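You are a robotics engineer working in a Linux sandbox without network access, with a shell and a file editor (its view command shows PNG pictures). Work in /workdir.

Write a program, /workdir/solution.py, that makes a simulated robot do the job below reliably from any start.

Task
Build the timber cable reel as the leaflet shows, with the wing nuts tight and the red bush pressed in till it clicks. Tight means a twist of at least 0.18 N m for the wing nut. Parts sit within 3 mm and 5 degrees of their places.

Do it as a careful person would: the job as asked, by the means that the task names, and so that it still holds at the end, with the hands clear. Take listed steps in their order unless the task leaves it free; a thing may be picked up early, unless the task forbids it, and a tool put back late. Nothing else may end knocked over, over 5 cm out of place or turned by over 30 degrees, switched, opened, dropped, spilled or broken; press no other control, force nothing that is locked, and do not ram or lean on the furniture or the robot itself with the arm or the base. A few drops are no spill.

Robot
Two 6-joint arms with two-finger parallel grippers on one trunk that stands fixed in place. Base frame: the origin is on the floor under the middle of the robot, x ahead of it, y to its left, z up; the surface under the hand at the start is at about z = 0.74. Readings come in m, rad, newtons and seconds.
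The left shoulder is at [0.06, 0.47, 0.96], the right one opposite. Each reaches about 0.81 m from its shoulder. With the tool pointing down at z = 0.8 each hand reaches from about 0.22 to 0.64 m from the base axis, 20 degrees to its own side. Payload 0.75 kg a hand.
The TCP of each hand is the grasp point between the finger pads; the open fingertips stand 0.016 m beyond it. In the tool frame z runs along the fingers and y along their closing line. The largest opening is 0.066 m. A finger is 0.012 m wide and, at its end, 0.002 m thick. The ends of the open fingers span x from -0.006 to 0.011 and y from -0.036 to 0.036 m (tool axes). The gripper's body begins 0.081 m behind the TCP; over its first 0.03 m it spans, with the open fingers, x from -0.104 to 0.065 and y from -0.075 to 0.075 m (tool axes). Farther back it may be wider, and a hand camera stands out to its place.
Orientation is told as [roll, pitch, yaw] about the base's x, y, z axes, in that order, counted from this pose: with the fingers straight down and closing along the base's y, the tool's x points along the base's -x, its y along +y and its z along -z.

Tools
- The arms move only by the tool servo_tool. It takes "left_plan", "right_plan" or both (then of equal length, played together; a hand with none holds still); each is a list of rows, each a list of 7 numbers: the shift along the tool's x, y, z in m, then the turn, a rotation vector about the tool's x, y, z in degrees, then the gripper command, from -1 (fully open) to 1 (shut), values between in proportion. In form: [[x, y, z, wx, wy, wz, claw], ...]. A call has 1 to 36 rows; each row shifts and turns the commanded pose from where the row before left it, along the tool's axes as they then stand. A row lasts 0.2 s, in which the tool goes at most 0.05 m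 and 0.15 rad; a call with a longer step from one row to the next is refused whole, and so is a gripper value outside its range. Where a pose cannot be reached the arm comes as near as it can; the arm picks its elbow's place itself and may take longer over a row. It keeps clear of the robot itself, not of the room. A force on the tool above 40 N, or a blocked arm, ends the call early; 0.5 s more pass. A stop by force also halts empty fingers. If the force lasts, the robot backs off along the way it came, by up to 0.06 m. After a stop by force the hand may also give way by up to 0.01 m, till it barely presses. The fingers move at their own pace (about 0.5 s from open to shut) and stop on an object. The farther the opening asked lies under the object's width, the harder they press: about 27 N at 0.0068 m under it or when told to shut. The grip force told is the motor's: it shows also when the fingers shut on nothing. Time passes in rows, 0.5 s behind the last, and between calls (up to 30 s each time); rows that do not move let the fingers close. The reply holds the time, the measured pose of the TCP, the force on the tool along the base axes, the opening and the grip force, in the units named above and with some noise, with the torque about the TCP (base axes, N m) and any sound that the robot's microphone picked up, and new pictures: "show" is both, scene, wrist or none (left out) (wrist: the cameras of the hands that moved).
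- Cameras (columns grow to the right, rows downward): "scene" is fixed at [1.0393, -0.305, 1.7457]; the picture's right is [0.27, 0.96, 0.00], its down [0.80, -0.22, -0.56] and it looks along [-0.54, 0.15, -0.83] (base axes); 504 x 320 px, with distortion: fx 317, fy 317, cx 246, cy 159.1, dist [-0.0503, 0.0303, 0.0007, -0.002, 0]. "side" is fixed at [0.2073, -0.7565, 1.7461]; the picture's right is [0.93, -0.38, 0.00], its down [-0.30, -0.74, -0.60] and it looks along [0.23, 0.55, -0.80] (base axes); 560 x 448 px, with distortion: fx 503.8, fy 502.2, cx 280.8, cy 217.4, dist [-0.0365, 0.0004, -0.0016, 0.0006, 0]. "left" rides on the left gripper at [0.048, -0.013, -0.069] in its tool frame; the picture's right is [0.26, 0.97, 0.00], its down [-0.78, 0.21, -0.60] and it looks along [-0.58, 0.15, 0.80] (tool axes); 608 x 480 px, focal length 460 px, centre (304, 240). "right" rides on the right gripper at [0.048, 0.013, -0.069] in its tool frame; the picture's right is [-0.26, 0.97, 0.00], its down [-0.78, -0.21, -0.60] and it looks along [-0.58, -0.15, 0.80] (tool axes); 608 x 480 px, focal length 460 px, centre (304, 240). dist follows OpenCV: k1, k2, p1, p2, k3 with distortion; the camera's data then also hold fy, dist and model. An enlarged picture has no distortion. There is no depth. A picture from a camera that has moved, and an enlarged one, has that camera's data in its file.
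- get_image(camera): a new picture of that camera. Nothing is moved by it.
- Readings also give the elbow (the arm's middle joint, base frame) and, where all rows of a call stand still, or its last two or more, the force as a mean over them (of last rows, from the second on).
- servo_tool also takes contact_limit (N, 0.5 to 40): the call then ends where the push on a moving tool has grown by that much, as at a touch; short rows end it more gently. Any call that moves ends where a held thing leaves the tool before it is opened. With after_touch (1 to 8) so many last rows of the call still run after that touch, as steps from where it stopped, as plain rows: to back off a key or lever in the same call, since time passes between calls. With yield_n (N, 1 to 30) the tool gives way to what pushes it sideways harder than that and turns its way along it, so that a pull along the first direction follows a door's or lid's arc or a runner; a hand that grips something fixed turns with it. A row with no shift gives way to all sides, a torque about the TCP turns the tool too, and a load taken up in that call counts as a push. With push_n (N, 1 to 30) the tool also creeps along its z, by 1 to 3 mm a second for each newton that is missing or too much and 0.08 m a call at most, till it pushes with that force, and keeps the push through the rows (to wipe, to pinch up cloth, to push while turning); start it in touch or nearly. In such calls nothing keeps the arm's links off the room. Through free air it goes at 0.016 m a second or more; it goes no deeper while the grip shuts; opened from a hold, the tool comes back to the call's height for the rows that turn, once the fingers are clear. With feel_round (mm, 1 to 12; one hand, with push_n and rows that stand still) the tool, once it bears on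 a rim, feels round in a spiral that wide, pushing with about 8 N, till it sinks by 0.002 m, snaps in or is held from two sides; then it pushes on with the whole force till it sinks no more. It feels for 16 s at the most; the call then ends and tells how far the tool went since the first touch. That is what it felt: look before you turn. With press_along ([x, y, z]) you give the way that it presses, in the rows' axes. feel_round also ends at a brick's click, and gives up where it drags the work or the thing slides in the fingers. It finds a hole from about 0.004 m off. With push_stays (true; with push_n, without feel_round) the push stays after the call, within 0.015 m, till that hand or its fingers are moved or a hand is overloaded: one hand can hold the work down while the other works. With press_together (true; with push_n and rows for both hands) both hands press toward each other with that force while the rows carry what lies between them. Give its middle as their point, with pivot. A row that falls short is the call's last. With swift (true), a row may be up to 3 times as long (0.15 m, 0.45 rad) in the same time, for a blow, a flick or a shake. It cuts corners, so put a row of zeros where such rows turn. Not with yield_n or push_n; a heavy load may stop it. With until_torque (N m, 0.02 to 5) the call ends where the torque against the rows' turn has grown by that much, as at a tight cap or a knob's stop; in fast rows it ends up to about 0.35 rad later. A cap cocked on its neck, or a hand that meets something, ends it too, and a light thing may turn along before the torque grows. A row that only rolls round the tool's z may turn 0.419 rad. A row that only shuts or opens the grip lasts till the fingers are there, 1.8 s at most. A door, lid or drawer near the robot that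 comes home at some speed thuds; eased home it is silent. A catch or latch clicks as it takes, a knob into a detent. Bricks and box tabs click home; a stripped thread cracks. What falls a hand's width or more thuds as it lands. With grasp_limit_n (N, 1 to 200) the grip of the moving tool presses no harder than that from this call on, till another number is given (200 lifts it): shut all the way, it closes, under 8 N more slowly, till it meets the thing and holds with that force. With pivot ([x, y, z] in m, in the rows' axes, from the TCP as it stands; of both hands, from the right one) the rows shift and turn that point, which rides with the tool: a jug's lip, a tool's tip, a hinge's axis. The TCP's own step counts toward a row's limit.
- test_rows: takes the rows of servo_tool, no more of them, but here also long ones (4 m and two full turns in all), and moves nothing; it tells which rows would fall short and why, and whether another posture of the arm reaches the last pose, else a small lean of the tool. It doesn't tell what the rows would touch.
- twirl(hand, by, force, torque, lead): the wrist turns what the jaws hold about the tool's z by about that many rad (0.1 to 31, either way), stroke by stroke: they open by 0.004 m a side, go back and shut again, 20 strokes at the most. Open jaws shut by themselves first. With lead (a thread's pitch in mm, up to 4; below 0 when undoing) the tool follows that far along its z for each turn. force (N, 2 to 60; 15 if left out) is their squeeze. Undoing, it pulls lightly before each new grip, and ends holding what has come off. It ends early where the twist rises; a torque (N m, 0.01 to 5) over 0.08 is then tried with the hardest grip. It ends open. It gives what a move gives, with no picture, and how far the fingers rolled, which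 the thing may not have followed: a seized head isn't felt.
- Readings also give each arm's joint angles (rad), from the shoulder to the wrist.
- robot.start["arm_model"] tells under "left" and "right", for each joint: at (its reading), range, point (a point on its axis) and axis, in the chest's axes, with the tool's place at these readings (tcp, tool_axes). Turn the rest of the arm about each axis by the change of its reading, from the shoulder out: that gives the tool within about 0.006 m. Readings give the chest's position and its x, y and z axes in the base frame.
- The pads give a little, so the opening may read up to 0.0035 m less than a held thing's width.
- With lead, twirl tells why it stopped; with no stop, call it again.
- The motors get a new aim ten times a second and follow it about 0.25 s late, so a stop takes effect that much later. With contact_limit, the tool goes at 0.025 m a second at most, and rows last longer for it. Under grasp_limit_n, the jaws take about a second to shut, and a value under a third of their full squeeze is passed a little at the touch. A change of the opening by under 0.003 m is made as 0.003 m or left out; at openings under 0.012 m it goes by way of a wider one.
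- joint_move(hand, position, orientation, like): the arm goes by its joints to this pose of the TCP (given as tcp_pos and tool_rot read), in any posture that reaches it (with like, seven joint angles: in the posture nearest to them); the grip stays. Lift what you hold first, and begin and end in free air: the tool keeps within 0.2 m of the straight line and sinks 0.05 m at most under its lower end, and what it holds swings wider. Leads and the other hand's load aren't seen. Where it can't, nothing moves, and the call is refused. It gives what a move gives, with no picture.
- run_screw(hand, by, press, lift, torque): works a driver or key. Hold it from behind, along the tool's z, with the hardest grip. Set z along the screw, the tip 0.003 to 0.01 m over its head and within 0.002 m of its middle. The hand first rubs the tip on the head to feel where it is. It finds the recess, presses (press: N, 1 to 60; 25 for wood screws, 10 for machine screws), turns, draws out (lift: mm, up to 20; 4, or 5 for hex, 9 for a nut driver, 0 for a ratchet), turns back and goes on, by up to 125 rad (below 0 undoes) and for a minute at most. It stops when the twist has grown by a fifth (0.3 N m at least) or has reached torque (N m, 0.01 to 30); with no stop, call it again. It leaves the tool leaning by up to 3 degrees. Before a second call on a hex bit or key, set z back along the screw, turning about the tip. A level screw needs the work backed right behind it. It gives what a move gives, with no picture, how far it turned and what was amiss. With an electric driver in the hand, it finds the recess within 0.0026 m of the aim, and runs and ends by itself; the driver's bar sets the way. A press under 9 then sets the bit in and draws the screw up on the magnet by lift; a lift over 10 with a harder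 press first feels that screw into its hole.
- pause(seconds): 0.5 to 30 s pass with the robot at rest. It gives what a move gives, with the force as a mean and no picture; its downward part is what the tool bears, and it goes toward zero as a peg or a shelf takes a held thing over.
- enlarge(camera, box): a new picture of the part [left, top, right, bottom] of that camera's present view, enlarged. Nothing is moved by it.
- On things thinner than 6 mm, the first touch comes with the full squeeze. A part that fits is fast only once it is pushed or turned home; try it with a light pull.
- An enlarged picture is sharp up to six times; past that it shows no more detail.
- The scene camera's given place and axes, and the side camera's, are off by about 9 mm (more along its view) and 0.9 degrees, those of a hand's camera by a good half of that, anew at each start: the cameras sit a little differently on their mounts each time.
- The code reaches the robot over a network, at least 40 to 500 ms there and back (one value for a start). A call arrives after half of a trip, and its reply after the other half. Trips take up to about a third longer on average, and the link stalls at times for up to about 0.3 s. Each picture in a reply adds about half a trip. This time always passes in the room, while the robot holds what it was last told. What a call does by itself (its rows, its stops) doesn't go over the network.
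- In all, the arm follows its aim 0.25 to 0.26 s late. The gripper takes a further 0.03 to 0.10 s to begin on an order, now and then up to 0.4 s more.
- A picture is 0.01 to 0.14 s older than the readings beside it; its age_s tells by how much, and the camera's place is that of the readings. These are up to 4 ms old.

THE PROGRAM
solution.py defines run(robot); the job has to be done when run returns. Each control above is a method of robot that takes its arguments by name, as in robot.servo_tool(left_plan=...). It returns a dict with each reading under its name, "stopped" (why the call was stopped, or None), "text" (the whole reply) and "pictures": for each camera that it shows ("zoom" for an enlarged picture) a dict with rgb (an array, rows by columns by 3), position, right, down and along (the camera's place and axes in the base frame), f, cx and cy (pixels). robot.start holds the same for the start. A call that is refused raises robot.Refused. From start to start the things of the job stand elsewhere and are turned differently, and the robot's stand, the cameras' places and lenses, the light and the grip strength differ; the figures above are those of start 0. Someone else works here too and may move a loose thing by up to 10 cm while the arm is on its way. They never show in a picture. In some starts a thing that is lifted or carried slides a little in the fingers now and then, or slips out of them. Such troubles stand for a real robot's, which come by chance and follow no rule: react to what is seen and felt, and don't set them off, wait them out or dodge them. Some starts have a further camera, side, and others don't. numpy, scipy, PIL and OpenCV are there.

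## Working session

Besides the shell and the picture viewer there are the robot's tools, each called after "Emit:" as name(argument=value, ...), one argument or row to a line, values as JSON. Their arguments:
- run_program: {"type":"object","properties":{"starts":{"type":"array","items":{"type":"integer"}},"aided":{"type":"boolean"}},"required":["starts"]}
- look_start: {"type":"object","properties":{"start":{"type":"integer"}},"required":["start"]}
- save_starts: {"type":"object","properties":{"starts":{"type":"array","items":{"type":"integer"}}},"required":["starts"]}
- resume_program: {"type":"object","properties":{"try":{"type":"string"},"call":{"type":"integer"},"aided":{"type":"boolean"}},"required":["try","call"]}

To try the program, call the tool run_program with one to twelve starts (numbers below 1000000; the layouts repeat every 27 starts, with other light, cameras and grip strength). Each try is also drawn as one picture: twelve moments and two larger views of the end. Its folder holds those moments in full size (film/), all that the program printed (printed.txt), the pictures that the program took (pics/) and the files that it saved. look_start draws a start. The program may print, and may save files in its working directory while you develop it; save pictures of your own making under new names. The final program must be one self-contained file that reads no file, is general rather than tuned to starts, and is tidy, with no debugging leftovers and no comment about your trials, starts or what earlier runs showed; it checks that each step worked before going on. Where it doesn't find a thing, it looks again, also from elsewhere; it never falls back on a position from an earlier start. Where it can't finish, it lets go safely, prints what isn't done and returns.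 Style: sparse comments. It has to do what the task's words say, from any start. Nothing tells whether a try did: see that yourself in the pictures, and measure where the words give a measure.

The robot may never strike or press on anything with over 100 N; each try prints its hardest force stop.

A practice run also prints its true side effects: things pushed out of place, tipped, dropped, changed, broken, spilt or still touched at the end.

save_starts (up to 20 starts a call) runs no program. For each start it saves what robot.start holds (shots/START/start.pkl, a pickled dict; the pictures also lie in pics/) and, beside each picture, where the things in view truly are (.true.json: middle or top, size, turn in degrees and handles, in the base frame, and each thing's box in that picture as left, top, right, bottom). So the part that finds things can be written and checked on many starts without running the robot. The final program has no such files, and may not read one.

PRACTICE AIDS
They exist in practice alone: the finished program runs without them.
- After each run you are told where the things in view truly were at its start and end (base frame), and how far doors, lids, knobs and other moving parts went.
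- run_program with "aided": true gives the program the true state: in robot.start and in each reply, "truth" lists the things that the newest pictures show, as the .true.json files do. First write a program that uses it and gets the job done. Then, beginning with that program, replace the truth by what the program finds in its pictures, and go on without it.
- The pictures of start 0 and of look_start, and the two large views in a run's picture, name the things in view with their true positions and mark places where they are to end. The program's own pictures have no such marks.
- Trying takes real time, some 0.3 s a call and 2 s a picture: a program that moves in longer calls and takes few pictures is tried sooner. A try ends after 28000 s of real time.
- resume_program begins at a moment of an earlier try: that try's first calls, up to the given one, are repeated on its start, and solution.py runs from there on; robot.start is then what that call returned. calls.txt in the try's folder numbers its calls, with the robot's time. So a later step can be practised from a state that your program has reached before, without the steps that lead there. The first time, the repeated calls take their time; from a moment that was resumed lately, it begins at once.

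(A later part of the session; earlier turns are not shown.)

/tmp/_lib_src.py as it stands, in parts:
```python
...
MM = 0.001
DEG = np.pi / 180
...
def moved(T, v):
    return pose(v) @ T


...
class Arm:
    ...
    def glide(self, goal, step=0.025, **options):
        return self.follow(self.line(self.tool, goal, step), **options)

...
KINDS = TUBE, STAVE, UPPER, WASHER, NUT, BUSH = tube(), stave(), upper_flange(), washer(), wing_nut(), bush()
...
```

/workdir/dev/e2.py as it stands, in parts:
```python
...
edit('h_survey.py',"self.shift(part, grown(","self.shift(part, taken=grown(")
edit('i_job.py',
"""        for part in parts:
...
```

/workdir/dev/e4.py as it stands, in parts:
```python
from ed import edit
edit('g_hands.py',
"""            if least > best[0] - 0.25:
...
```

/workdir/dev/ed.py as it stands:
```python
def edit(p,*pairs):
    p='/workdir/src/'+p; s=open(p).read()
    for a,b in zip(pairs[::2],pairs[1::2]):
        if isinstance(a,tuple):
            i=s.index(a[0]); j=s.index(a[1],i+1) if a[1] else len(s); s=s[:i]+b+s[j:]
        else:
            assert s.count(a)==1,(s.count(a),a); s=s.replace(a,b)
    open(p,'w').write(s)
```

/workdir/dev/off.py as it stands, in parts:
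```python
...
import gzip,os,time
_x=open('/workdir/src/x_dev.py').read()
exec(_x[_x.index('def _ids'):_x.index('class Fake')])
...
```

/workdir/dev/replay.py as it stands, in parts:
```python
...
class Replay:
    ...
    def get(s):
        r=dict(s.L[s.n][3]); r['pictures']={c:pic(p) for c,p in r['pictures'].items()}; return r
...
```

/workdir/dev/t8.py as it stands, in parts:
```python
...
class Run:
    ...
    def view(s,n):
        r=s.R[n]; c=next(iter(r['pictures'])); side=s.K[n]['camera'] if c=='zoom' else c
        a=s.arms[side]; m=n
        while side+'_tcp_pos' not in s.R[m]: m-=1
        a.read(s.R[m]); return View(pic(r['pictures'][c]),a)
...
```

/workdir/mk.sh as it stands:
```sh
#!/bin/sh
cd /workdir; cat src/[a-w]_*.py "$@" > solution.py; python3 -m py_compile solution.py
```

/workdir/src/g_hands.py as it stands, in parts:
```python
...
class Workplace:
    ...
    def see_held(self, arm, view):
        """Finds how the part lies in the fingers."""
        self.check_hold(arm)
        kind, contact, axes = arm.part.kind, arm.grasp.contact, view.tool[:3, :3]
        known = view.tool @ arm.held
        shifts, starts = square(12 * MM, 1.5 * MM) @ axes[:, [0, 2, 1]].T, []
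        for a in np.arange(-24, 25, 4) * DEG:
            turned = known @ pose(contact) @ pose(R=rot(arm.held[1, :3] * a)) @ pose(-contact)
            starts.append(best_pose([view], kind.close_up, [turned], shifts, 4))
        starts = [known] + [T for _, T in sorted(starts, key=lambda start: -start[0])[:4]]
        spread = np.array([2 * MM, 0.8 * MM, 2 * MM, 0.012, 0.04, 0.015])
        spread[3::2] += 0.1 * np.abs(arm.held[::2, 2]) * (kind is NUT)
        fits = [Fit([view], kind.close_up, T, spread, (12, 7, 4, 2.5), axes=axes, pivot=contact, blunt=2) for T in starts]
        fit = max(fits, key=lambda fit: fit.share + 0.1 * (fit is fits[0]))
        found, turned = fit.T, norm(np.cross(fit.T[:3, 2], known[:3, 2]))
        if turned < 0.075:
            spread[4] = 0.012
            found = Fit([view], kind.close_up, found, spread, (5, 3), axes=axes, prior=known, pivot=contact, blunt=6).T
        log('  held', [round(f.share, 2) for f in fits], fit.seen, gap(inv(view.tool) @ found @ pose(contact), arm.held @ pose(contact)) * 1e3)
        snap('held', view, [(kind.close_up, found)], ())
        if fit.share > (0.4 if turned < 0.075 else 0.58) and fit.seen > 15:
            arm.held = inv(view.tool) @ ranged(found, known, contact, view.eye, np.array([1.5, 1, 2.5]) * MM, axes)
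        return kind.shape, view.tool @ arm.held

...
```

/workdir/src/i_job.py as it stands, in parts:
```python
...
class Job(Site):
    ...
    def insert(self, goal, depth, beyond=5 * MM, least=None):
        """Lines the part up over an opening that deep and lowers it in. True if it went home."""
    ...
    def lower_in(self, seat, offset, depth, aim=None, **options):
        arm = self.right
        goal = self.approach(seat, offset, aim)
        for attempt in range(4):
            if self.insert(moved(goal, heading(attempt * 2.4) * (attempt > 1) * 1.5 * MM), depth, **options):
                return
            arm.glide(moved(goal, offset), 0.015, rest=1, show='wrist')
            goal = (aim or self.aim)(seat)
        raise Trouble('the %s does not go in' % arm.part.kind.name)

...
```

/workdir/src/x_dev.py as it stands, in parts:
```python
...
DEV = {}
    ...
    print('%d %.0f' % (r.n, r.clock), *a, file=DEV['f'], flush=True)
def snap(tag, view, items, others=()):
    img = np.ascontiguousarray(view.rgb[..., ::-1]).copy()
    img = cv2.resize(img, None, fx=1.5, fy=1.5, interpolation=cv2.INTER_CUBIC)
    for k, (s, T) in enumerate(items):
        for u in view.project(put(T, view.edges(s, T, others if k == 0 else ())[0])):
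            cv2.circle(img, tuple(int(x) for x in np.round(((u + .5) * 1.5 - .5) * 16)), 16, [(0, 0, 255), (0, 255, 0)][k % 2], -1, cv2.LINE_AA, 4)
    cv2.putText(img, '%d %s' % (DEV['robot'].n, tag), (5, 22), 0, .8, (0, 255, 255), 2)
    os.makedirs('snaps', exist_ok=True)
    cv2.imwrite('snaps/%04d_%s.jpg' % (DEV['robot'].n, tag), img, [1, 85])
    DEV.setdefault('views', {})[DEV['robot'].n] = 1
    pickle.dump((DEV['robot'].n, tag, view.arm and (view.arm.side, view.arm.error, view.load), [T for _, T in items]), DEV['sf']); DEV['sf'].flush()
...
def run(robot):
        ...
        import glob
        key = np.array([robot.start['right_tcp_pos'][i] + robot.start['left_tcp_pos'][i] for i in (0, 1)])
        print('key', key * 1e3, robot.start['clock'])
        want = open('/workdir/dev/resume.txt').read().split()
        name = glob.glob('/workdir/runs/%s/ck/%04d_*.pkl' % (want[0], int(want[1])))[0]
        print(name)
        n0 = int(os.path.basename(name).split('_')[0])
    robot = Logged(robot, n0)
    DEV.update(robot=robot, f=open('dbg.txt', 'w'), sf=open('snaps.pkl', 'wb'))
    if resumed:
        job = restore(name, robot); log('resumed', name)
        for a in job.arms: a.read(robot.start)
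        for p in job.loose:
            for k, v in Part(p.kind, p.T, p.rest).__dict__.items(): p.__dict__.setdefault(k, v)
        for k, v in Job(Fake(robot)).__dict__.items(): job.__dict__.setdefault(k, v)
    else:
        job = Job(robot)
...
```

```bash
cd /workdir/dev; cat > e9.py <<'E'
from ed import edit
edit('g_hands.py',
"for a in np.arange(-24, 25, 4) * DEG:","for a in np.r_[-24:-4:4, -4:4:2, 4:25:4] * DEG:",
"        fit = max(fits, key=lambda fit: fit.share + 0.1 * (fit is fits[0]))\n",
"        fit = max(fits, key=lambda fit: fit.share * min(fit.seen / (fits[0].seen + 1), 1) + 0.05 * (fit is fits[0]))\n",
"        snap('held', view, [(kind.close_up, found)], ())\n",
"        snap('held', view, [(kind.close_up, found)], (), arm)\n")
edit('i_job.py',
("        for attempt in range(4):\n            if self.insert","            arm.glide(moved(goal, offset)"),
"""        for along, across in ((0, 0), (0, 0), (2, 0), (-2, 0), (0, 1.5), (0, -1.5)):
            if self.insert(moved(goal, goal[:3, :3] @ (along, across, 0) * (MM, MM, 0)), depth, **options):
                return
""")
edit('x_dev.py',"def snap(tag, view, items, others=()):\n","""def snap(tag, view, items, others=(), arm=None):
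    if arm is not None:
        pickle.dump(dict(n=DEV['robot'].n, jpg=cv2.imencode('.jpg', view.rgb, [1, 97])[1], f=view.f, side=arm.side, q=view.q, error=arm.error, load=view.load, width=view.width, lens=arm.lens,
            kind=KINDS.index(arm.part.kind), grasp=arm.part.kind.grasps.index(arm.grasp), held=arm.held, truth=arm.reply.get('truth')), DEV['hf']); DEV['hf'].flush()
""","sf=open('snaps.pkl', 'wb'))","sf=open('snaps.pkl', 'wb'), hf=open('held.pkl', 'wb'))")
E
python3 e9.py; OMP_NUM_THREADS=1 python3 replay.py 025_start1 024_start31 026_start45 026_start49 025_start0 025_start40; cat /tmp/dry1.txt | grep built | cut -c1-220 | tail -n +15 | grep -v 'built 19.*[0-9] $'; grep -c built /tmp/dry1.txt
```

```text
025_start1 48 ['2.6', '0.9'] tube 1/1 14 stave 8/8 10 upper 1/1 16 washe 4/4 6 wing  4/4 6 cpu 37 MB 268
024_start31 ERR KeyError('right')
026_start45 34 ['1.7', '1.2'] tube 1/1 4 stave 8/8 15 upper 1/1 4 washe 4/4 6 wing  4/4 6 cpu 31 MB 290
026_start49 ERR AssertionError((35, 'servo_tool'))
025_start0 35 ['0.7', '1.2'] tube 1/1 5 stave 8/8 9 upper 1/1 5 washe 4/4 10 wing  4/4 11 cpu 28 MB 290
025_start40 35 ['0.8', '1.0'] tube 1/1 1 stave 8/8 4 upper 1/1 0 washe 4/4 1 wing  4/4 2 cpu 30 MB 290
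17/0 built 17 picks tu1 st16 up1 wa6 wi7 bu0 cpu 26  Trouble('no hand can move the wing nut')[('wing', [0.632, -0.032])]
 1/1 built  7 picks tu1 st12 up0 wa0 wi0 bu0 cpu 11  Traceback (most recent call last):
18/1 built 17 picks tu1 st16 up1 wa6 wi7 bu0 cpu 28  Trouble('no hand can move the wing nut')[('wing', [0.552, -0.095])]
21/1 built 18 picks tu1 st16 up1 wa6 wi10 bu0 cpu 38  Trouble('no hand can move the bush')[('bush', [0.268, -0.304])]
56
```

```bash
cd /workdir; ./mk.sh src/x_dev.py; wc -l solution.py
```

```text
2413 solution.py
```

Emit:
run_program(
  starts=[57,58,60,61,65,67,69,70,72,74],
  aided=true,
)

```text
start 57: the program ran to its end; ended at 1929 s after 1051 calls; force stops 0; side effects: none; picture: runs/027_start57/film.png
truly, at the start (base frame, m): lower flange middle [0.567, -0.13, 0.803], turned -95.0 degrees; spindle tube middle [0.604, -0.306, 0.797], turned -102.0 degrees; upper flange middle [0.524, -0.478, 0.756], turned -81.0 degrees; stave middle [0.535, 0.057, 0.796], turned -90.0 degrees; stave middle [0.535, 0.109, 0.796], turned -90.0 degrees; stave middle [0.535, 0.161, 0.796], turned -90.0 degrees; stave middle [0.535, 0.213, 0.796], turned -90.0 degrees; stave middle [0.63, 0.057, 0.796], turned -90.0 degrees; stave middle [0.63, 0.109, 0.796], turned -90.0 degrees; stave middle [0.63, 0.161, 0.796], turned -90.0 degrees; stave middle [0.63, 0.213, 0.796], turned -90.0 degrees; thick washer middle [0.375, 0.045, 0.758], turned -90.0 degrees; thick washer middle [0.375, 0.105, 0.758], turned -90.0 degrees; thick washer middle [0.375, 0.165, 0.758], turned -90.0 degrees; thick washer middle [0.375, 0.225, 0.758], turned -90.0 degrees; wing nut middle [0.44, 0.211, 0.756], turned 143.0 degrees
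truly, at the end (base frame, m): lower flange middle [0.418, -0.247, 0.803], turned -85.0 degrees; spindle tube middle [0.418, -0.247, 0.804], turned -98.0 degrees; upper flange middle [0.418, -0.247, 0.854], turned -85.0 degrees; stave middle [0.482, -0.215, 0.797], turned 27.0 degrees; stave middle [0.396, -0.316, 0.797], turned -108.0 degrees; stave middle [0.486, -0.269, 0.797], turned -18.0 degrees; stave middle [0.386, -0.182, 0.797], turned 117.0 degrees; stave middle [0.451, -0.311, 0.797], turned -63.0 degrees; stave middle [0.44, -0.178, 0.797], turned 72.0 degrees; stave middle [0.35, -0.223, 0.797], turned 162.0 degrees; stave middle [0.354, -0.28, 0.797], turned -153.0 degrees; thick washer middle [0.46, -0.284, 0.856], turned -89.0 degrees; thick washer middle [0.454, -0.205, 0.856], turned -95.0 degrees; thick washer middle [0.375, -0.21, 0.856], turned -93.0 degrees; thick washer middle [0.381, -0.289, 0.856], turned -93.0 degrees; wing nut middle [0.454, -0.204, 0.868], turned -83.0 degrees
The reel is built.
built 19 calls 1051 pics 185 cpu 100 clock 1928.7

start 58: the program ran to its end; ended at 2336 s after 1119 calls; force stops 8, the hardest at 40 N; side effects: none; picture: runs/027_start58/film.png
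truly, at the start (base frame, m): lower flange middle [0.455, -0.069, 0.803], turned -92.0 degrees; spindle tube middle [0.525, -0.25, 0.797], turned -87.0 degrees; upper flange middle [0.431, -0.45, 0.756], turned 88.0 degrees; stave middle [0.485, 0.107, 0.796], turned -90.0 degrees; stave middle [0.485, 0.159, 0.796], turned -90.0 degrees; stave middle [0.485, 0.211, 0.796], turned -90.0 degrees; stave middle [0.485, 0.263, 0.796], turned -90.0 degrees; stave middle [0.58, 0.107, 0.796], turned -90.0 degrees; stave middle [0.58, 0.159, 0.796], turned -90.0 degrees; stave middle [0.58, 0.211, 0.796], turned -90.0 degrees; stave middle [0.58, 0.263, 0.796], turned -90.0 degrees; thick washer middle [0.325, 0.095, 0.758], turned -90.0 degrees; thick washer middle [0.325, 0.155, 0.758], turned -90.0 degrees; thick washer middle [0.325, 0.215, 0.758], turned -90.0 degrees; thick washer middle [0.325, 0.275, 0.758], turned -90.0 degrees; wing nut middle [0.353, -0.279, 0.748], turned -71.0 degrees
truly, at the end (base frame, m): lower flange middle [0.331, -0.211, 0.803], turned -58.0 degrees; spindle tube middle [0.331, -0.211, 0.804], turned -47.0 degrees; upper flange middle [0.331, -0.211, 0.854], turned 122.0 degrees; stave middle [0.342, -0.282, 0.797], turned -81.0 degrees; stave middle [0.389, -0.254, 0.797], turned -36.0 degrees; stave middle [0.373, -0.152, 0.797], turned 55.0 degrees; stave middle [0.272, -0.169, 0.797], turned 144.0 degrees; stave middle [0.402, -0.2, 0.797], turned 9.0 degrees; stave middle [0.319, -0.14, 0.797], turned 99.0 degrees; stave middle [0.26, -0.223, 0.797], turned -170.0 degrees; stave middle [0.29, -0.27, 0.797], turned -125.0 degrees; thick washer middle [0.386, -0.224, 0.856], turned -63.0 degrees; thick washer middle [0.343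, -0.157, 0.856], turned -51.0 degrees; thick washer middle [0.277, -0.199, 0.856], turned -56.0 degrees; thick washer middle [0.319, -0.266, 0.856], turned -44.0 degrees; wing nut middle [0.385, -0.224, 0.868], turned 127.0 degrees
Not done: 2 x wing nut, 1 x bush (the wing nut was lost from sight).
built 16 calls 1119 pics 245 cpu 221 clock 2336.0

start 60: the program ran to its end; ended at 2143 s after 1048 calls; force stops 3, the hardest at 40 N; side effects: none; picture: runs/027_start60/film.png
truly, at the start (base frame, m): lower flange middle [0.375, -0.053, 0.803], turned 179.0 degrees; spindle tube middle [0.542, -0.159, 0.797], turned -68.0 degrees; upper flange middle [0.383, -0.382, 0.756], turned -102.0 degrees; stave middle [0.435, 0.157, 0.796], turned -90.0 degrees; stave middle [0.435, 0.209, 0.796], turned -90.0 degrees; stave middle [0.435, 0.261, 0.796], turned -90.0 degrees; stave middle [0.435, 0.313, 0.796], turned -90.0 degrees; stave middle [0.53, 0.157, 0.796], turned -90.0 degrees; stave middle [0.53, 0.209, 0.796], turned -90.0 degrees; stave middle [0.53, 0.261, 0.796], turned -90.0 degrees; stave middle [0.53, 0.313, 0.796], turned -90.0 degrees; thick washer middle [0.275, 0.145, 0.758], turned -90.0 degrees; thick washer middle [0.275, 0.205, 0.758], turned -90.0 degrees; thick washer middle [0.275, 0.265, 0.758], turned -90.0 degrees; thick washer middle [0.275, 0.325, 0.758], turned -90.0 degrees; wing nut middle [0.562, 0.38, 0.748], turned -147.0 degrees
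truly, at the end (base frame, m): lower flange middle [0.374, -0.222, 0.803], turned 139.0 degrees; spindle tube middle [0.374, -0.222, 0.804], turned -115.0 degrees; upper flange middle [0.374, -0.223, 0.854], turned -131.0 degrees; stave middle [0.352, -0.291, 0.797], turned -108.0 degrees; stave middle [0.406, -0.287, 0.797], turned -64.0 degrees; stave middle [0.439, -0.191, 0.797], turned 26.0 degrees; stave middle [0.342, -0.158, 0.797], turned 117.0 degrees; stave middle [0.442, -0.246, 0.797], turned -19.0 degrees; stave middle [0.398, -0.154, 0.797], turned 71.0 degrees; stave middle [0.306, -0.2, 0.797], turned 162.0 degrees; stave middle [0.31, -0.256, 0.797], turned -153.0 degrees; thick washer middle [0.378, -0.279, 0.856], turned -137.0 degrees; thick washer middle [0.43, -0.218, 0.856], turned -122.0 degrees; thick washer middle [0.37, -0.167, 0.856], turned -127.0 degrees; thick washer middle [0.318, -0.227, 0.856], turned -136.0 degrees; wing nut middle [0.28, -0.034, 0.748], turned -107.0 degrees
Not done: 3 x wing nut, 1 x bush (the wing nut was lost from sight).
built 15 calls 1048 pics 237 cpu 281 clock 2142.9

start 61: the program ran to its end; ended at 955 s after 520 calls; force stops 0; side effects: none; picture: runs/027_start61/film.png
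truly, at the start (base frame, m): lower flange middle [0.439, -0.16, 0.803], turned -88.0 degrees; spindle tube middle [0.484, -0.394, 0.797], turned -103.0 degrees; upper flange middle [0.452, -0.564, 0.756], turned -89.0 degrees; stave middle [0.435, 0.057, 0.796], turned -90.0 degrees; stave middle [0.435, 0.109, 0.796], turned -90.0 degrees; stave middle [0.435, 0.161, 0.796], turned -90.0 degrees; stave middle [0.435, 0.213, 0.796], turned -90.0 degrees; stave middle [0.53, 0.057, 0.796], turned -90.0 degrees; stave middle [0.53, 0.109, 0.796], turned -90.0 degrees; stave middle [0.53, 0.161, 0.796], turned -90.0 degrees; stave middle [0.53, 0.213, 0.796], turned -90.0 degrees; thick washer middle [0.275, 0.045, 0.758], turned -90.0 degrees; thick washer middle [0.275, 0.105, 0.758], turned -90.0 degrees; thick washer middle [0.275, 0.165, 0.758], turned -90.0 degrees; thick washer middle [0.275, 0.225, 0.758], turned -90.0 degrees; wing nut middle [0.432, 0.007, 0.748], turned 84.0 degrees
truly, at the end (base frame, m): lower flange middle [0.412, -0.182, 0.803], turned -88.0 degrees; spindle tube middle [0.412, -0.182, 0.804], turned -103.0 degrees; upper flange middle [0.412, -0.182, 0.854], turned -88.0 degrees; stave middle [0.387, -0.249, 0.797], turned -111.0 degrees; stave middle [0.441, -0.248, 0.797], turned -66.0 degrees; stave middle [0.478, -0.153, 0.797], turned 24.0 degrees; stave middle [0.383, -0.115, 0.797], turned 114.0 degrees; stave middle [0.479, -0.207, 0.797], turned -21.0 degrees; stave middle [0.438, -0.115, 0.797], turned 69.0 degrees; stave middle [0.345, -0.155, 0.797], turned 158.0 degrees; stave middle [0.346, -0.211, 0.797], turned -156.0 degrees; thick washer middle [0.453, -0.22, 0.856], turned -96.0 degrees; thick washer middle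 [0.45, -0.141, 0.856], turned -98.0 degrees; thick washer middle [0.371, -0.144, 0.856], turned -81.0 degrees; thick washer middle [0.283, -0.019, 0.742], turned -28.0 degrees; wing nut middle [0.432, 0.007, 0.748], turned 84.0 degrees
Not done: 1 x washer, 4 x wing nut, 1 x bush (there is no room to set the washer down).
built 13 calls 520 pics 112 cpu 78 clock 955.4

start 65: the program ran to its end; ended at 2058 s after 1131 calls; force stops 1, the hardest at 40 N; side effects: none; picture: runs/027_start65/film.png
truly, at the start (base frame, m): lower flange middle [0.43, -0.114, 0.803], turned 179.0 degrees; spindle tube middle [0.591, -0.218, 0.797], turned -53.0 degrees; upper flange middle [0.595, -0.518, 0.756], turned -178.0 degrees; stave middle [0.485, 0.107, 0.796], turned -90.0 degrees; stave middle [0.485, 0.159, 0.796], turned -90.0 degrees; stave middle [0.485, 0.211, 0.796], turned -90.0 degrees; stave middle [0.485, 0.263, 0.796], turned -90.0 degrees; stave middle [0.58, 0.107, 0.796], turned -90.0 degrees; stave middle [0.58, 0.159, 0.796], turned -90.0 degrees; stave middle [0.58, 0.211, 0.796], turned -90.0 degrees; stave middle [0.58, 0.263, 0.796], turned -90.0 degrees; thick washer middle [0.325, 0.095, 0.758], turned -90.0 degrees; thick washer middle [0.325, 0.155, 0.758], turned -90.0 degrees; thick washer middle [0.325, 0.215, 0.758], turned -90.0 degrees; thick washer middle [0.325, 0.275, 0.758], turned -90.0 degrees; wing nut middle [0.408, 0.397, 0.748], turned -52.0 degrees
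truly, at the end (base frame, m): lower flange middle [0.364, -0.188, 0.803], turned 178.0 degrees; spindle tube middle [0.364, -0.188, 0.804], turned -43.0 degrees; upper flange middle [0.364, -0.188, 0.854], turned 178.0 degrees; stave middle [0.334, -0.254, 0.797], turned -115.0 degrees; stave middle [0.388, -0.256, 0.797], turned -70.0 degrees; stave middle [0.432, -0.163, 0.797], turned 20.0 degrees; stave middle [0.339, -0.12, 0.797], turned 111.0 degrees; stave middle [0.429, -0.219, 0.797], turned -25.0 degrees; stave middle [0.394, -0.123, 0.797], turned 65.0 degrees; stave middle [0.298, -0.158, 0.797], turned 155.0 degrees; stave middle [0.296, -0.213, 0.797], turned -160.0 degrees; thick washer middle [0.402, -0.229, 0.856], turned -99.0 degrees; thick washer middle [0.405, -0.15, 0.856], turned -54.0 degrees; thick washer middle [0.325, -0.147, 0.856], turned -100.0 degrees; thick washer middle [0.323, -0.226, 0.856], turned -99.0 degrees; wing nut middle [0.326, -0.147, 0.868], turned -58.0 degrees
The reel is built.
built 19 calls 1131 pics 217 cpu 115 clock 2058.0

start 67: the program ran to its end; ended at 2337 s after 1106 calls; force stops 0; side effects: none; picture: runs/027_start67/film.png
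truly, at the start (base frame, m): lower flange middle [0.437, -0.057, 0.803], turned -85.0 degrees; spindle tube middle [0.564, -0.258, 0.797], turned -79.0 degrees; upper flange middle [0.411, -0.462, 0.756], turned 110.0 degrees; stave middle [0.435, 0.157, 0.796], turned -90.0 degrees; stave middle [0.435, 0.209, 0.796], turned -90.0 degrees; stave middle [0.435, 0.261, 0.796], turned -90.0 degrees; stave middle [0.435, 0.313, 0.796], turned -90.0 degrees; stave middle [0.53, 0.157, 0.796], turned -90.0 degrees; stave middle [0.53, 0.209, 0.796], turned -90.0 degrees; stave middle [0.53, 0.261, 0.796], turned -90.0 degrees; stave middle [0.53, 0.313, 0.796], turned -90.0 degrees; thick washer middle [0.275, 0.145, 0.758], turned -90.0 degrees; thick washer middle [0.275, 0.205, 0.758], turned -90.0 degrees; thick washer middle [0.275, 0.265, 0.758], turned -90.0 degrees; thick washer middle [0.275, 0.325, 0.758], turned -90.0 degrees; wing nut middle [0.349, 0.429, 0.748], turned 5.0 degrees
truly, at the end (base frame, m): lower flange middle [0.348, -0.188, 0.803], turned -76.0 degrees; spindle tube middle [0.348, -0.188, 0.804], turned -69.0 degrees; upper flange middle [0.349, -0.188, 0.854], turned 103.0 degrees; stave middle [0.337, -0.259, 0.797], turned -99.0 degrees; stave middle [0.391, -0.246, 0.797], turned -54.0 degrees; stave middle [0.407, -0.146, 0.797], turned 36.0 degrees; stave middle [0.306, -0.129, 0.797], turned 126.0 degrees; stave middle [0.419, -0.2, 0.797], turned -9.0 degrees; stave middle [0.36, -0.117, 0.797], turned 81.0 degrees; stave middle [0.277, -0.177, 0.797], turned 171.0 degrees; stave middle [0.29, -0.231, 0.797], turned -144.0 degrees; thick washer middle [0.396, -0.217, 0.856], turned -88.0 degrees; thick washer middle [0.378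, -0.141, 0.856], turned -64.0 degrees; thick washer middle [0.3, -0.158, 0.856], turned -87.0 degrees; thick washer middle [0.319, -0.235, 0.856], turned -85.0 degrees; wing nut middle [0.3, -0.159, 0.868], turned 133.0 degrees
The reel is built.
built 19 calls 1106 pics 204 cpu 123 clock 2336.7

start 69: the program ran to its end; ended at 2086 s after 1072 calls; force stops 0; side effects: none; picture: runs/027_start69/film.png
truly, at the start (base frame, m): lower flange middle [0.446, -0.106, 0.803], turned -92.0 degrees; spindle tube middle [0.557, -0.263, 0.797], turned -111.0 degrees; upper flange middle [0.414, -0.513, 0.756], turned -106.0 degrees; stave middle [0.435, 0.107, 0.796], turned -90.0 degrees; stave middle [0.435, 0.159, 0.796], turned -90.0 degrees; stave middle [0.435, 0.211, 0.796], turned -90.0 degrees; stave middle [0.435, 0.263, 0.796], turned -90.0 degrees; stave middle [0.53, 0.107, 0.796], turned -90.0 degrees; stave middle [0.53, 0.159, 0.796], turned -90.0 degrees; stave middle [0.53, 0.211, 0.796], turned -90.0 degrees; stave middle [0.53, 0.263, 0.796], turned -90.0 degrees; thick washer middle [0.275, 0.095, 0.758], turned -90.0 degrees; thick washer middle [0.275, 0.155, 0.758], turned -90.0 degrees; thick washer middle [0.275, 0.215, 0.758], turned -90.0 degrees; thick washer middle [0.275, 0.275, 0.758], turned -90.0 degrees; wing nut middle [0.512, 0.062, 0.747], turned 35.0 degrees
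truly, at the end (base frame, m): lower flange middle [0.385, -0.193, 0.803], turned -90.0 degrees; spindle tube middle [0.385, -0.192, 0.804], turned -100.0 degrees; upper flange middle [0.384, -0.192, 0.854], turned -90.0 degrees; stave middle [0.357, -0.259, 0.797], turned -112.0 degrees; stave middle [0.413, -0.259, 0.797], turned -67.0 degrees; stave middle [0.451, -0.165, 0.797], turned 22.0 degrees; stave middle [0.358, -0.126, 0.797], turned 112.0 degrees; stave middle [0.451, -0.22, 0.797], turned -22.0 degrees; stave middle [0.412, -0.126, 0.797], turned 67.0 degrees; stave middle [0.318, -0.165, 0.797], turned 157.0 degrees; stave middle [0.318, -0.22, 0.797], turned -158.0 degrees; thick washer middle [0.424, -0.232, 0.856], turned -101.0 degrees; thick washer middle [0.424, -0.153, 0.856], turned -96.0 degrees; thick washer middle [0.345, -0.153, 0.856], turned -76.0 degrees; thick washer middle [0.345, -0.232, 0.856], turned -81.0 degrees; wing nut middle [0.424, -0.153, 0.868], turned 73.0 degrees
The reel is built.
built 19 calls 1072 pics 194 cpu 126 clock 2085.5

start 70: the program ran to its end; ended at 1797 s after 852 calls; force stops 0; side effects: none; picture: runs/027_start70/film.png
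truly, at the start (base frame, m): lower flange middle [0.444, -0.107, 0.803], turned -92.0 degrees; spindle tube middle [0.512, -0.302, 0.797], turned -88.0 degrees; upper flange middle [0.508, -0.489, 0.756], turned 75.0 degrees; stave middle [0.435, 0.107, 0.796], turned -90.0 degrees; stave middle [0.435, 0.159, 0.796], turned -90.0 degrees; stave middle [0.435, 0.211, 0.796], turned -90.0 degrees; stave middle [0.435, 0.263, 0.796], turned -90.0 degrees; stave middle [0.53, 0.107, 0.796], turned -90.0 degrees; stave middle [0.53, 0.159, 0.796], turned -90.0 degrees; stave middle [0.53, 0.211, 0.796], turned -90.0 degrees; stave middle [0.53, 0.263, 0.796], turned -90.0 degrees; thick washer middle [0.275, 0.095, 0.758], turned -90.0 degrees; thick washer middle [0.275, 0.155, 0.758], turned -90.0 degrees; thick washer middle [0.275, 0.215, 0.758], turned -90.0 degrees; thick washer middle [0.275, 0.275, 0.758], turned -90.0 degrees; wing nut middle [0.582, 0.375, 0.748], turned 66.0 degrees
truly, at the end (base frame, m): lower flange middle [0.384, -0.168, 0.803], turned -97.0 degrees; spindle tube middle [0.384, -0.168, 0.804], turned -94.0 degrees; upper flange middle [0.384, -0.167, 0.854], turned 83.0 degrees; stave middle [0.348, -0.23, 0.797], turned -120.0 degrees; stave middle [0.403, -0.237, 0.797], turned -75.0 degrees; stave middle [0.454, -0.148, 0.797], turned 15.0 degrees; stave middle [0.366, -0.098, 0.797], turned 105.0 degrees; stave middle [0.447, -0.204, 0.797], turned -30.0 degrees; stave middle [0.42, -0.105, 0.797], turned 60.0 degrees; stave middle [0.321, -0.132, 0.797], turned 150.0 degrees; stave middle [0.314, -0.187, 0.797], turned -164.0 degrees; thick washer middle [0.428, -0.133, 0.856], turned -105.0 degrees; thick washer middle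 [0.419, -0.212, 0.856], turned -103.0 degrees; thick washer middle [0.349, -0.124, 0.856], turned -91.0 degrees; thick washer middle [0.34, -0.202, 0.856], turned -104.0 degrees; wing nut middle [0.582, 0.375, 0.748], turned 66.0 degrees
Not done: 2 x wing nut, 1 x bush (the wing nut was lost from sight).
built 16 calls 852 pics 225 cpu 282 clock 1797.1

start 72: the program ran to its end; ended at 1926 s after 1033 calls; force stops 1, the hardest at 40 N; side effects: none; picture: runs/027_start72/film.png
truly, at the start (base frame, m): lower flange middle [0.438, -0.192, 0.803], turned -88.0 degrees; spindle tube middle [0.542, -0.354, 0.797], turned -87.0 degrees; upper flange middle [0.379, -0.623, 0.756], turned -23.0 degrees; stave middle [0.435, 0.007, 0.796], turned -90.0 degrees; stave middle [0.435, 0.059, 0.796], turned -90.0 degrees; stave middle [0.435, 0.111, 0.796], turned -90.0 degrees; stave middle [0.435, 0.163, 0.796], turned -90.0 degrees; stave middle [0.53, 0.007, 0.796], turned -90.0 degrees; stave middle [0.53, 0.059, 0.796], turned -90.0 degrees; stave middle [0.53, 0.111, 0.796], turned -90.0 degrees; stave middle [0.53, 0.163, 0.796], turned -90.0 degrees; thick washer middle [0.275, -0.005, 0.758], turned -90.0 degrees; thick washer middle [0.275, 0.055, 0.758], turned -90.0 degrees; thick washer middle [0.275, 0.115, 0.758], turned -90.0 degrees; thick washer middle [0.275, 0.175, 0.758], turned -90.0 degrees; wing nut middle [0.263, -0.077, 0.748], turned -54.0 degrees
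truly, at the end (base frame, m): lower flange middle [0.414, -0.213, 0.803], turned -93.0 degrees; spindle tube middle [0.414, -0.213, 0.804], turned -89.0 degrees; upper flange middle [0.414, -0.213, 0.854], turned -3.0 degrees; stave middle [0.383, -0.278, 0.797], turned -116.0 degrees; stave middle [0.438, -0.281, 0.797], turned -71.0 degrees; stave middle [0.482, -0.189, 0.797], turned 19.0 degrees; stave middle [0.446, -0.148, 0.797], turned 64.0 degrees; stave middle [0.479, -0.245, 0.797], turned -26.0 degrees; stave middle [0.346, -0.237, 0.797], turned -161.0 degrees; stave middle [0.391, -0.145, 0.797], turned 109.0 degrees; stave middle [0.349, -0.181, 0.797], turned 154.0 degrees; thick washer middle [0.455, -0.175, 0.856], turned -99.0 degrees; thick washer middle [0.377, -0.172, 0.856], turned -95.0 degrees; wing nut middle [0.451, -0.255, 0.868], turned 96.0 degrees; wing nut middle [0.377, -0.171, 0.868], turned -59.0 degrees; wing nut middle [0.456, -0.176, 0.868], turned -49.0 degrees
The reel is built.
built 19 calls 1033 pics 187 cpu 101 clock 1925.4

start 74: the program ran to its end; ended at 1949 s after 1042 calls; force stops 0; side effects: none; picture: runs/027_start74/film.png
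truly, at the start (base frame, m): lower flange middle [0.316, -0.107, 0.803], turned -8.0 degrees; spindle tube middle [0.499, -0.197, 0.797], turned -65.0 degrees; upper flange middle [0.401, -0.438, 0.756], turned -100.0 degrees; stave middle [0.385, 0.107, 0.796], turned -90.0 degrees; stave middle [0.385, 0.159, 0.796], turned -90.0 degrees; stave middle [0.385, 0.211, 0.796], turned -90.0 degrees; stave middle [0.385, 0.263, 0.796], turned -90.0 degrees; stave middle [0.48, 0.107, 0.796], turned -90.0 degrees; stave middle [0.48, 0.159, 0.796], turned -90.0 degrees; stave middle [0.48, 0.211, 0.796], turned -90.0 degrees; stave middle [0.48, 0.263, 0.796], turned -90.0 degrees; thick washer middle [0.225, 0.095, 0.758], turned -90.0 degrees; thick washer middle [0.225, 0.155, 0.758], turned -90.0 degrees; thick washer middle [0.225, 0.215, 0.758], turned -90.0 degrees; thick washer middle [0.225, 0.275, 0.758], turned -90.0 degrees; wing nut middle [0.588, 0.158, 0.748], turned -103.0 degrees
truly, at the end (base frame, m): lower flange middle [0.304, -0.13, 0.803], turned -15.0 degrees; spindle tube middle [0.303, -0.13, 0.804], turned -104.0 degrees; upper flange middle [0.303, -0.13, 0.854], turned -105.0 degrees; stave middle [0.314, -0.201, 0.797], turned -82.0 degrees; stave middle [0.361, -0.174, 0.797], turned -38.0 degrees; stave middle [0.348, -0.073, 0.797], turned 52.0 degrees; stave middle [0.232, -0.139, 0.797], turned -173.0 degrees; stave middle [0.375, -0.12, 0.797], turned 7.0 degrees; stave middle [0.293, -0.058, 0.797], turned 98.0 degrees; stave middle [0.246, -0.086, 0.797], turned 142.0 degrees; thick washer middle [0.331, -0.179, 0.856], turned -112.0 degrees; thick washer middle [0.275, -0.082, 0.856], turned -113.0 degrees; wing nut middle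 [0.352, -0.102, 0.868], turned 107.0 degrees; wing nut middle [0.275, -0.082, 0.868], turned 114.0 degrees; wing nut middle [0.255, -0.158, 0.868], turned 139.0 degrees; wing nut middle [0.332, -0.178, 0.868], turned 134.0 degrees
The reel is built.
built 19 calls 1042 pics 244 cpu 126 clock 1949.0
```

```bash
cd /workdir; du -sh runs/027_start57/*; cat /tmp/dry1.txt | grep built | cut -c1-220 | tail -n +57 | grep -v 'built 19.*[0-9] $'; grep -c built /tmp/dry1.txt; for r in runs/027*; do echo "== $r"; grep -h TROUBLE $r/dbg.txt | cut -d' ' -f1,4- | sed "s/Trouble(//; s/Lost(//" | awk '{n=$1; $1=""; if($0==p){c++}else{if(p)printf "%s%s%s; ",f,p,(c>1?" x"c:""); p=$0;f=n;c=1}} END{if(p)printf "%s%s%s\n",f,p,(c>1?" x"c:"")}' | cut -c1-900; done
```

```text
28K	runs/027_start57/calls.txt
6.0M	runs/027_start57/ck
52K	runs/027_start57/dbg.txt
3.1M	runs/027_start57/film
1.4M	runs/027_start57/film.png
3.7M	runs/027_start57/held.pkl
4.4M	runs/027_start57/log.pkl
66M	runs/027_start57/pics
4.0K	runs/027_start57/printed.txt
13M	runs/027_start57/snaps
112K	runs/027_start57/snaps.pkl
120K	runs/027_start57/solution.py
16/2 built 18 picks tu1 st16 up1 wa8 wi11 bu0 cpu 30  Trouble('no hand can move the bush')[('bush', [0.257, -0.199])]
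81
== runs/027_start57
105 'the fingers do not get round the stave')
== runs/027_start58
69 'the bush was lost from sight'); 314 'the stave does not go in') x2; 583 'the upper flange was lost from sight') x2; 976 'the wing nut was lost from sight') x9; 1021 'the right arm was stopped on its way'); 1022 'the wing nut was lost from sight'); 1035 'the right arm was stopped on its way'); 1046 'the fingers missed the wing nut') x2; 1064 'the wing nut was lost from sight'); 1075 'the right arm was stopped on its way'); 1076 'the wing nut was lost from sight'); 1086 'the right arm was stopped on its way'); 1087 'the wing nut was lost from sight'); 1097 'the right arm was stopped on its way'); 1098 'the wing nut was lost from sight'); 1105 'the fingers missed the wing nut'); 1117 'the right arm was stopped on its way'); 1118 'the wing nut was lost from sight')
== runs/027_start60
54 'the tube was lost from sight'); 152 'the stave does not go in'); 424 'the right arm was stopped on its way'); 765 'the wing nut was lost from sight') x2; 888 'the right arm was stopped on its way') x3; 891 'the wing nut was lost from sight') x14
== runs/027_start61
202 'the stave was lost from sight'); 513 'the washer has turned in the fingers'); 513 'there is no room to set the washer down') x23
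== runs/027_start65
395 'the stave does not go in'); 459 'the upper flange was lost from sight'); 478 'the right arm was stopped on its way'); 562 'the washer was lost from sight'); 977 'the fingers missed the wing nut'); 982 'the wing nut was lost from sight')
== runs/027_start67
187 'the stave was lost from sight') x2; 862 'the wing nut was lost from sight'); 977 'the left hand finds no free way')
== runs/027_start69
393 'the stave was lost from sight'); 600 'the wing nut was lost from sight'); 630 'the fingers missed the wing nut') x2
== runs/027_start70
406 'the fingers missed the washer'); 677 'the fingers missed the wing nut'); 681 'the wing nut was lost from sight') x24
== runs/027_start72
177 'the stave does not go in'); 304 'the left hand cannot go straight there')
== runs/027_start74
560 'a washer cannot be found')
```

View /workdir/runs/027_start57/film.png

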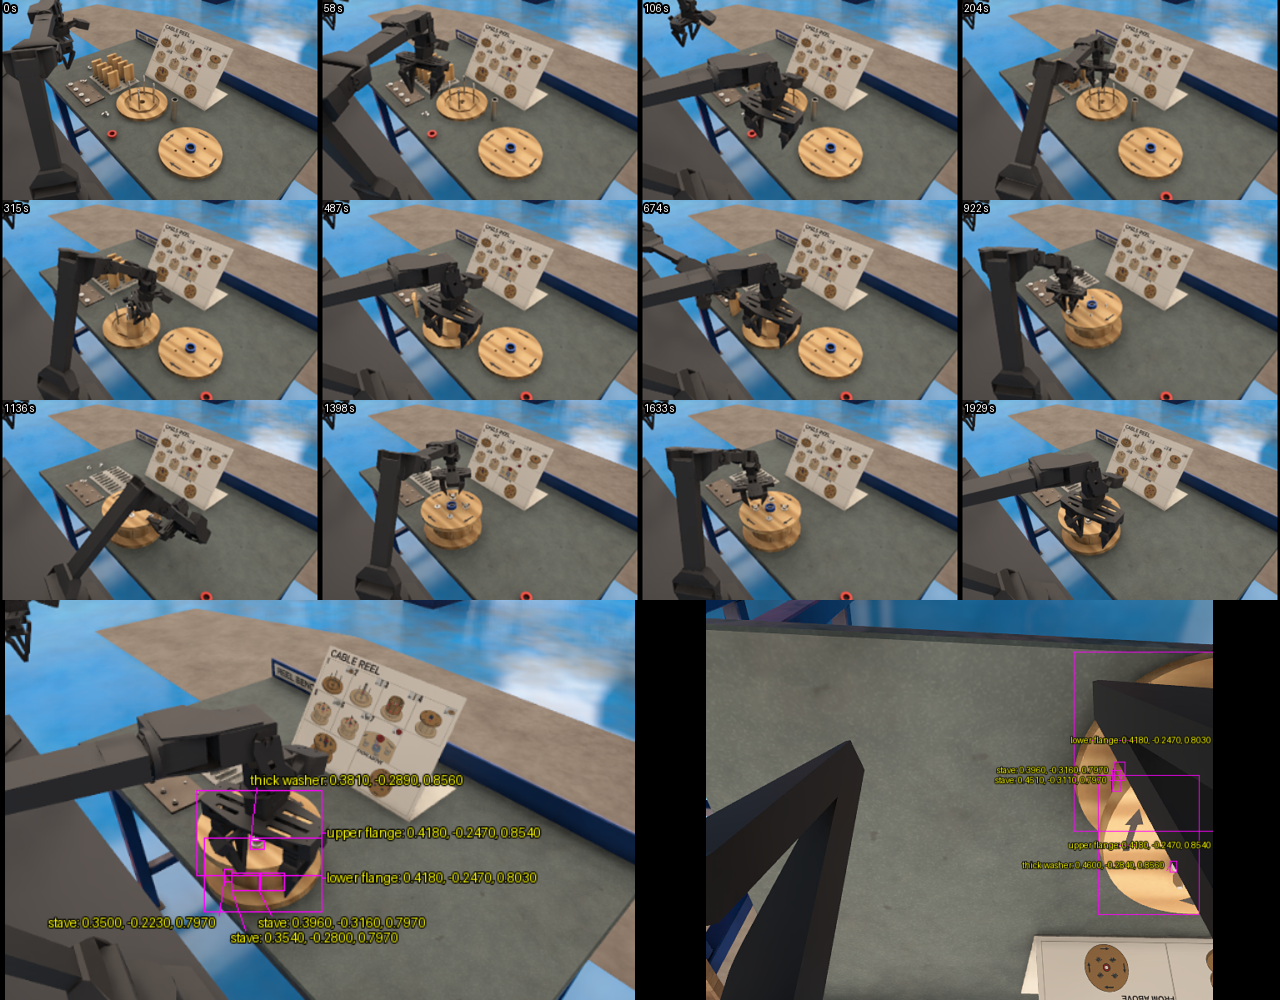

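```bash
cd /workdir; ls; ls runs | tail -8; ls runs/027; wc -l src/*.py; df -h /workdir | tail -1
```

```text
__pycache__
dev
mk.sh
mont.py
pics
runs
shots
solution.py
src
start0
top.py
v
027_start60
027_start61
027_start65
027_start67
027_start69
027_start70
027_start72
027_start74
   119 src/a_math.py
   327 src/b_arm.py
   290 src/c_vision.py
   229 src/d_parts.py
   111 src/e_calib.py
   243 src/f_site.py
   350 src/g_hands.py
   227 src/h_survey.py
   419 src/i_job.py
    98 src/x_dev.py
    19 src/y_exp.py
  2432 total
/dev/vda        252G  3.7G   78G   5% /ls: cannot access 'runs/027': No such file or directory
```

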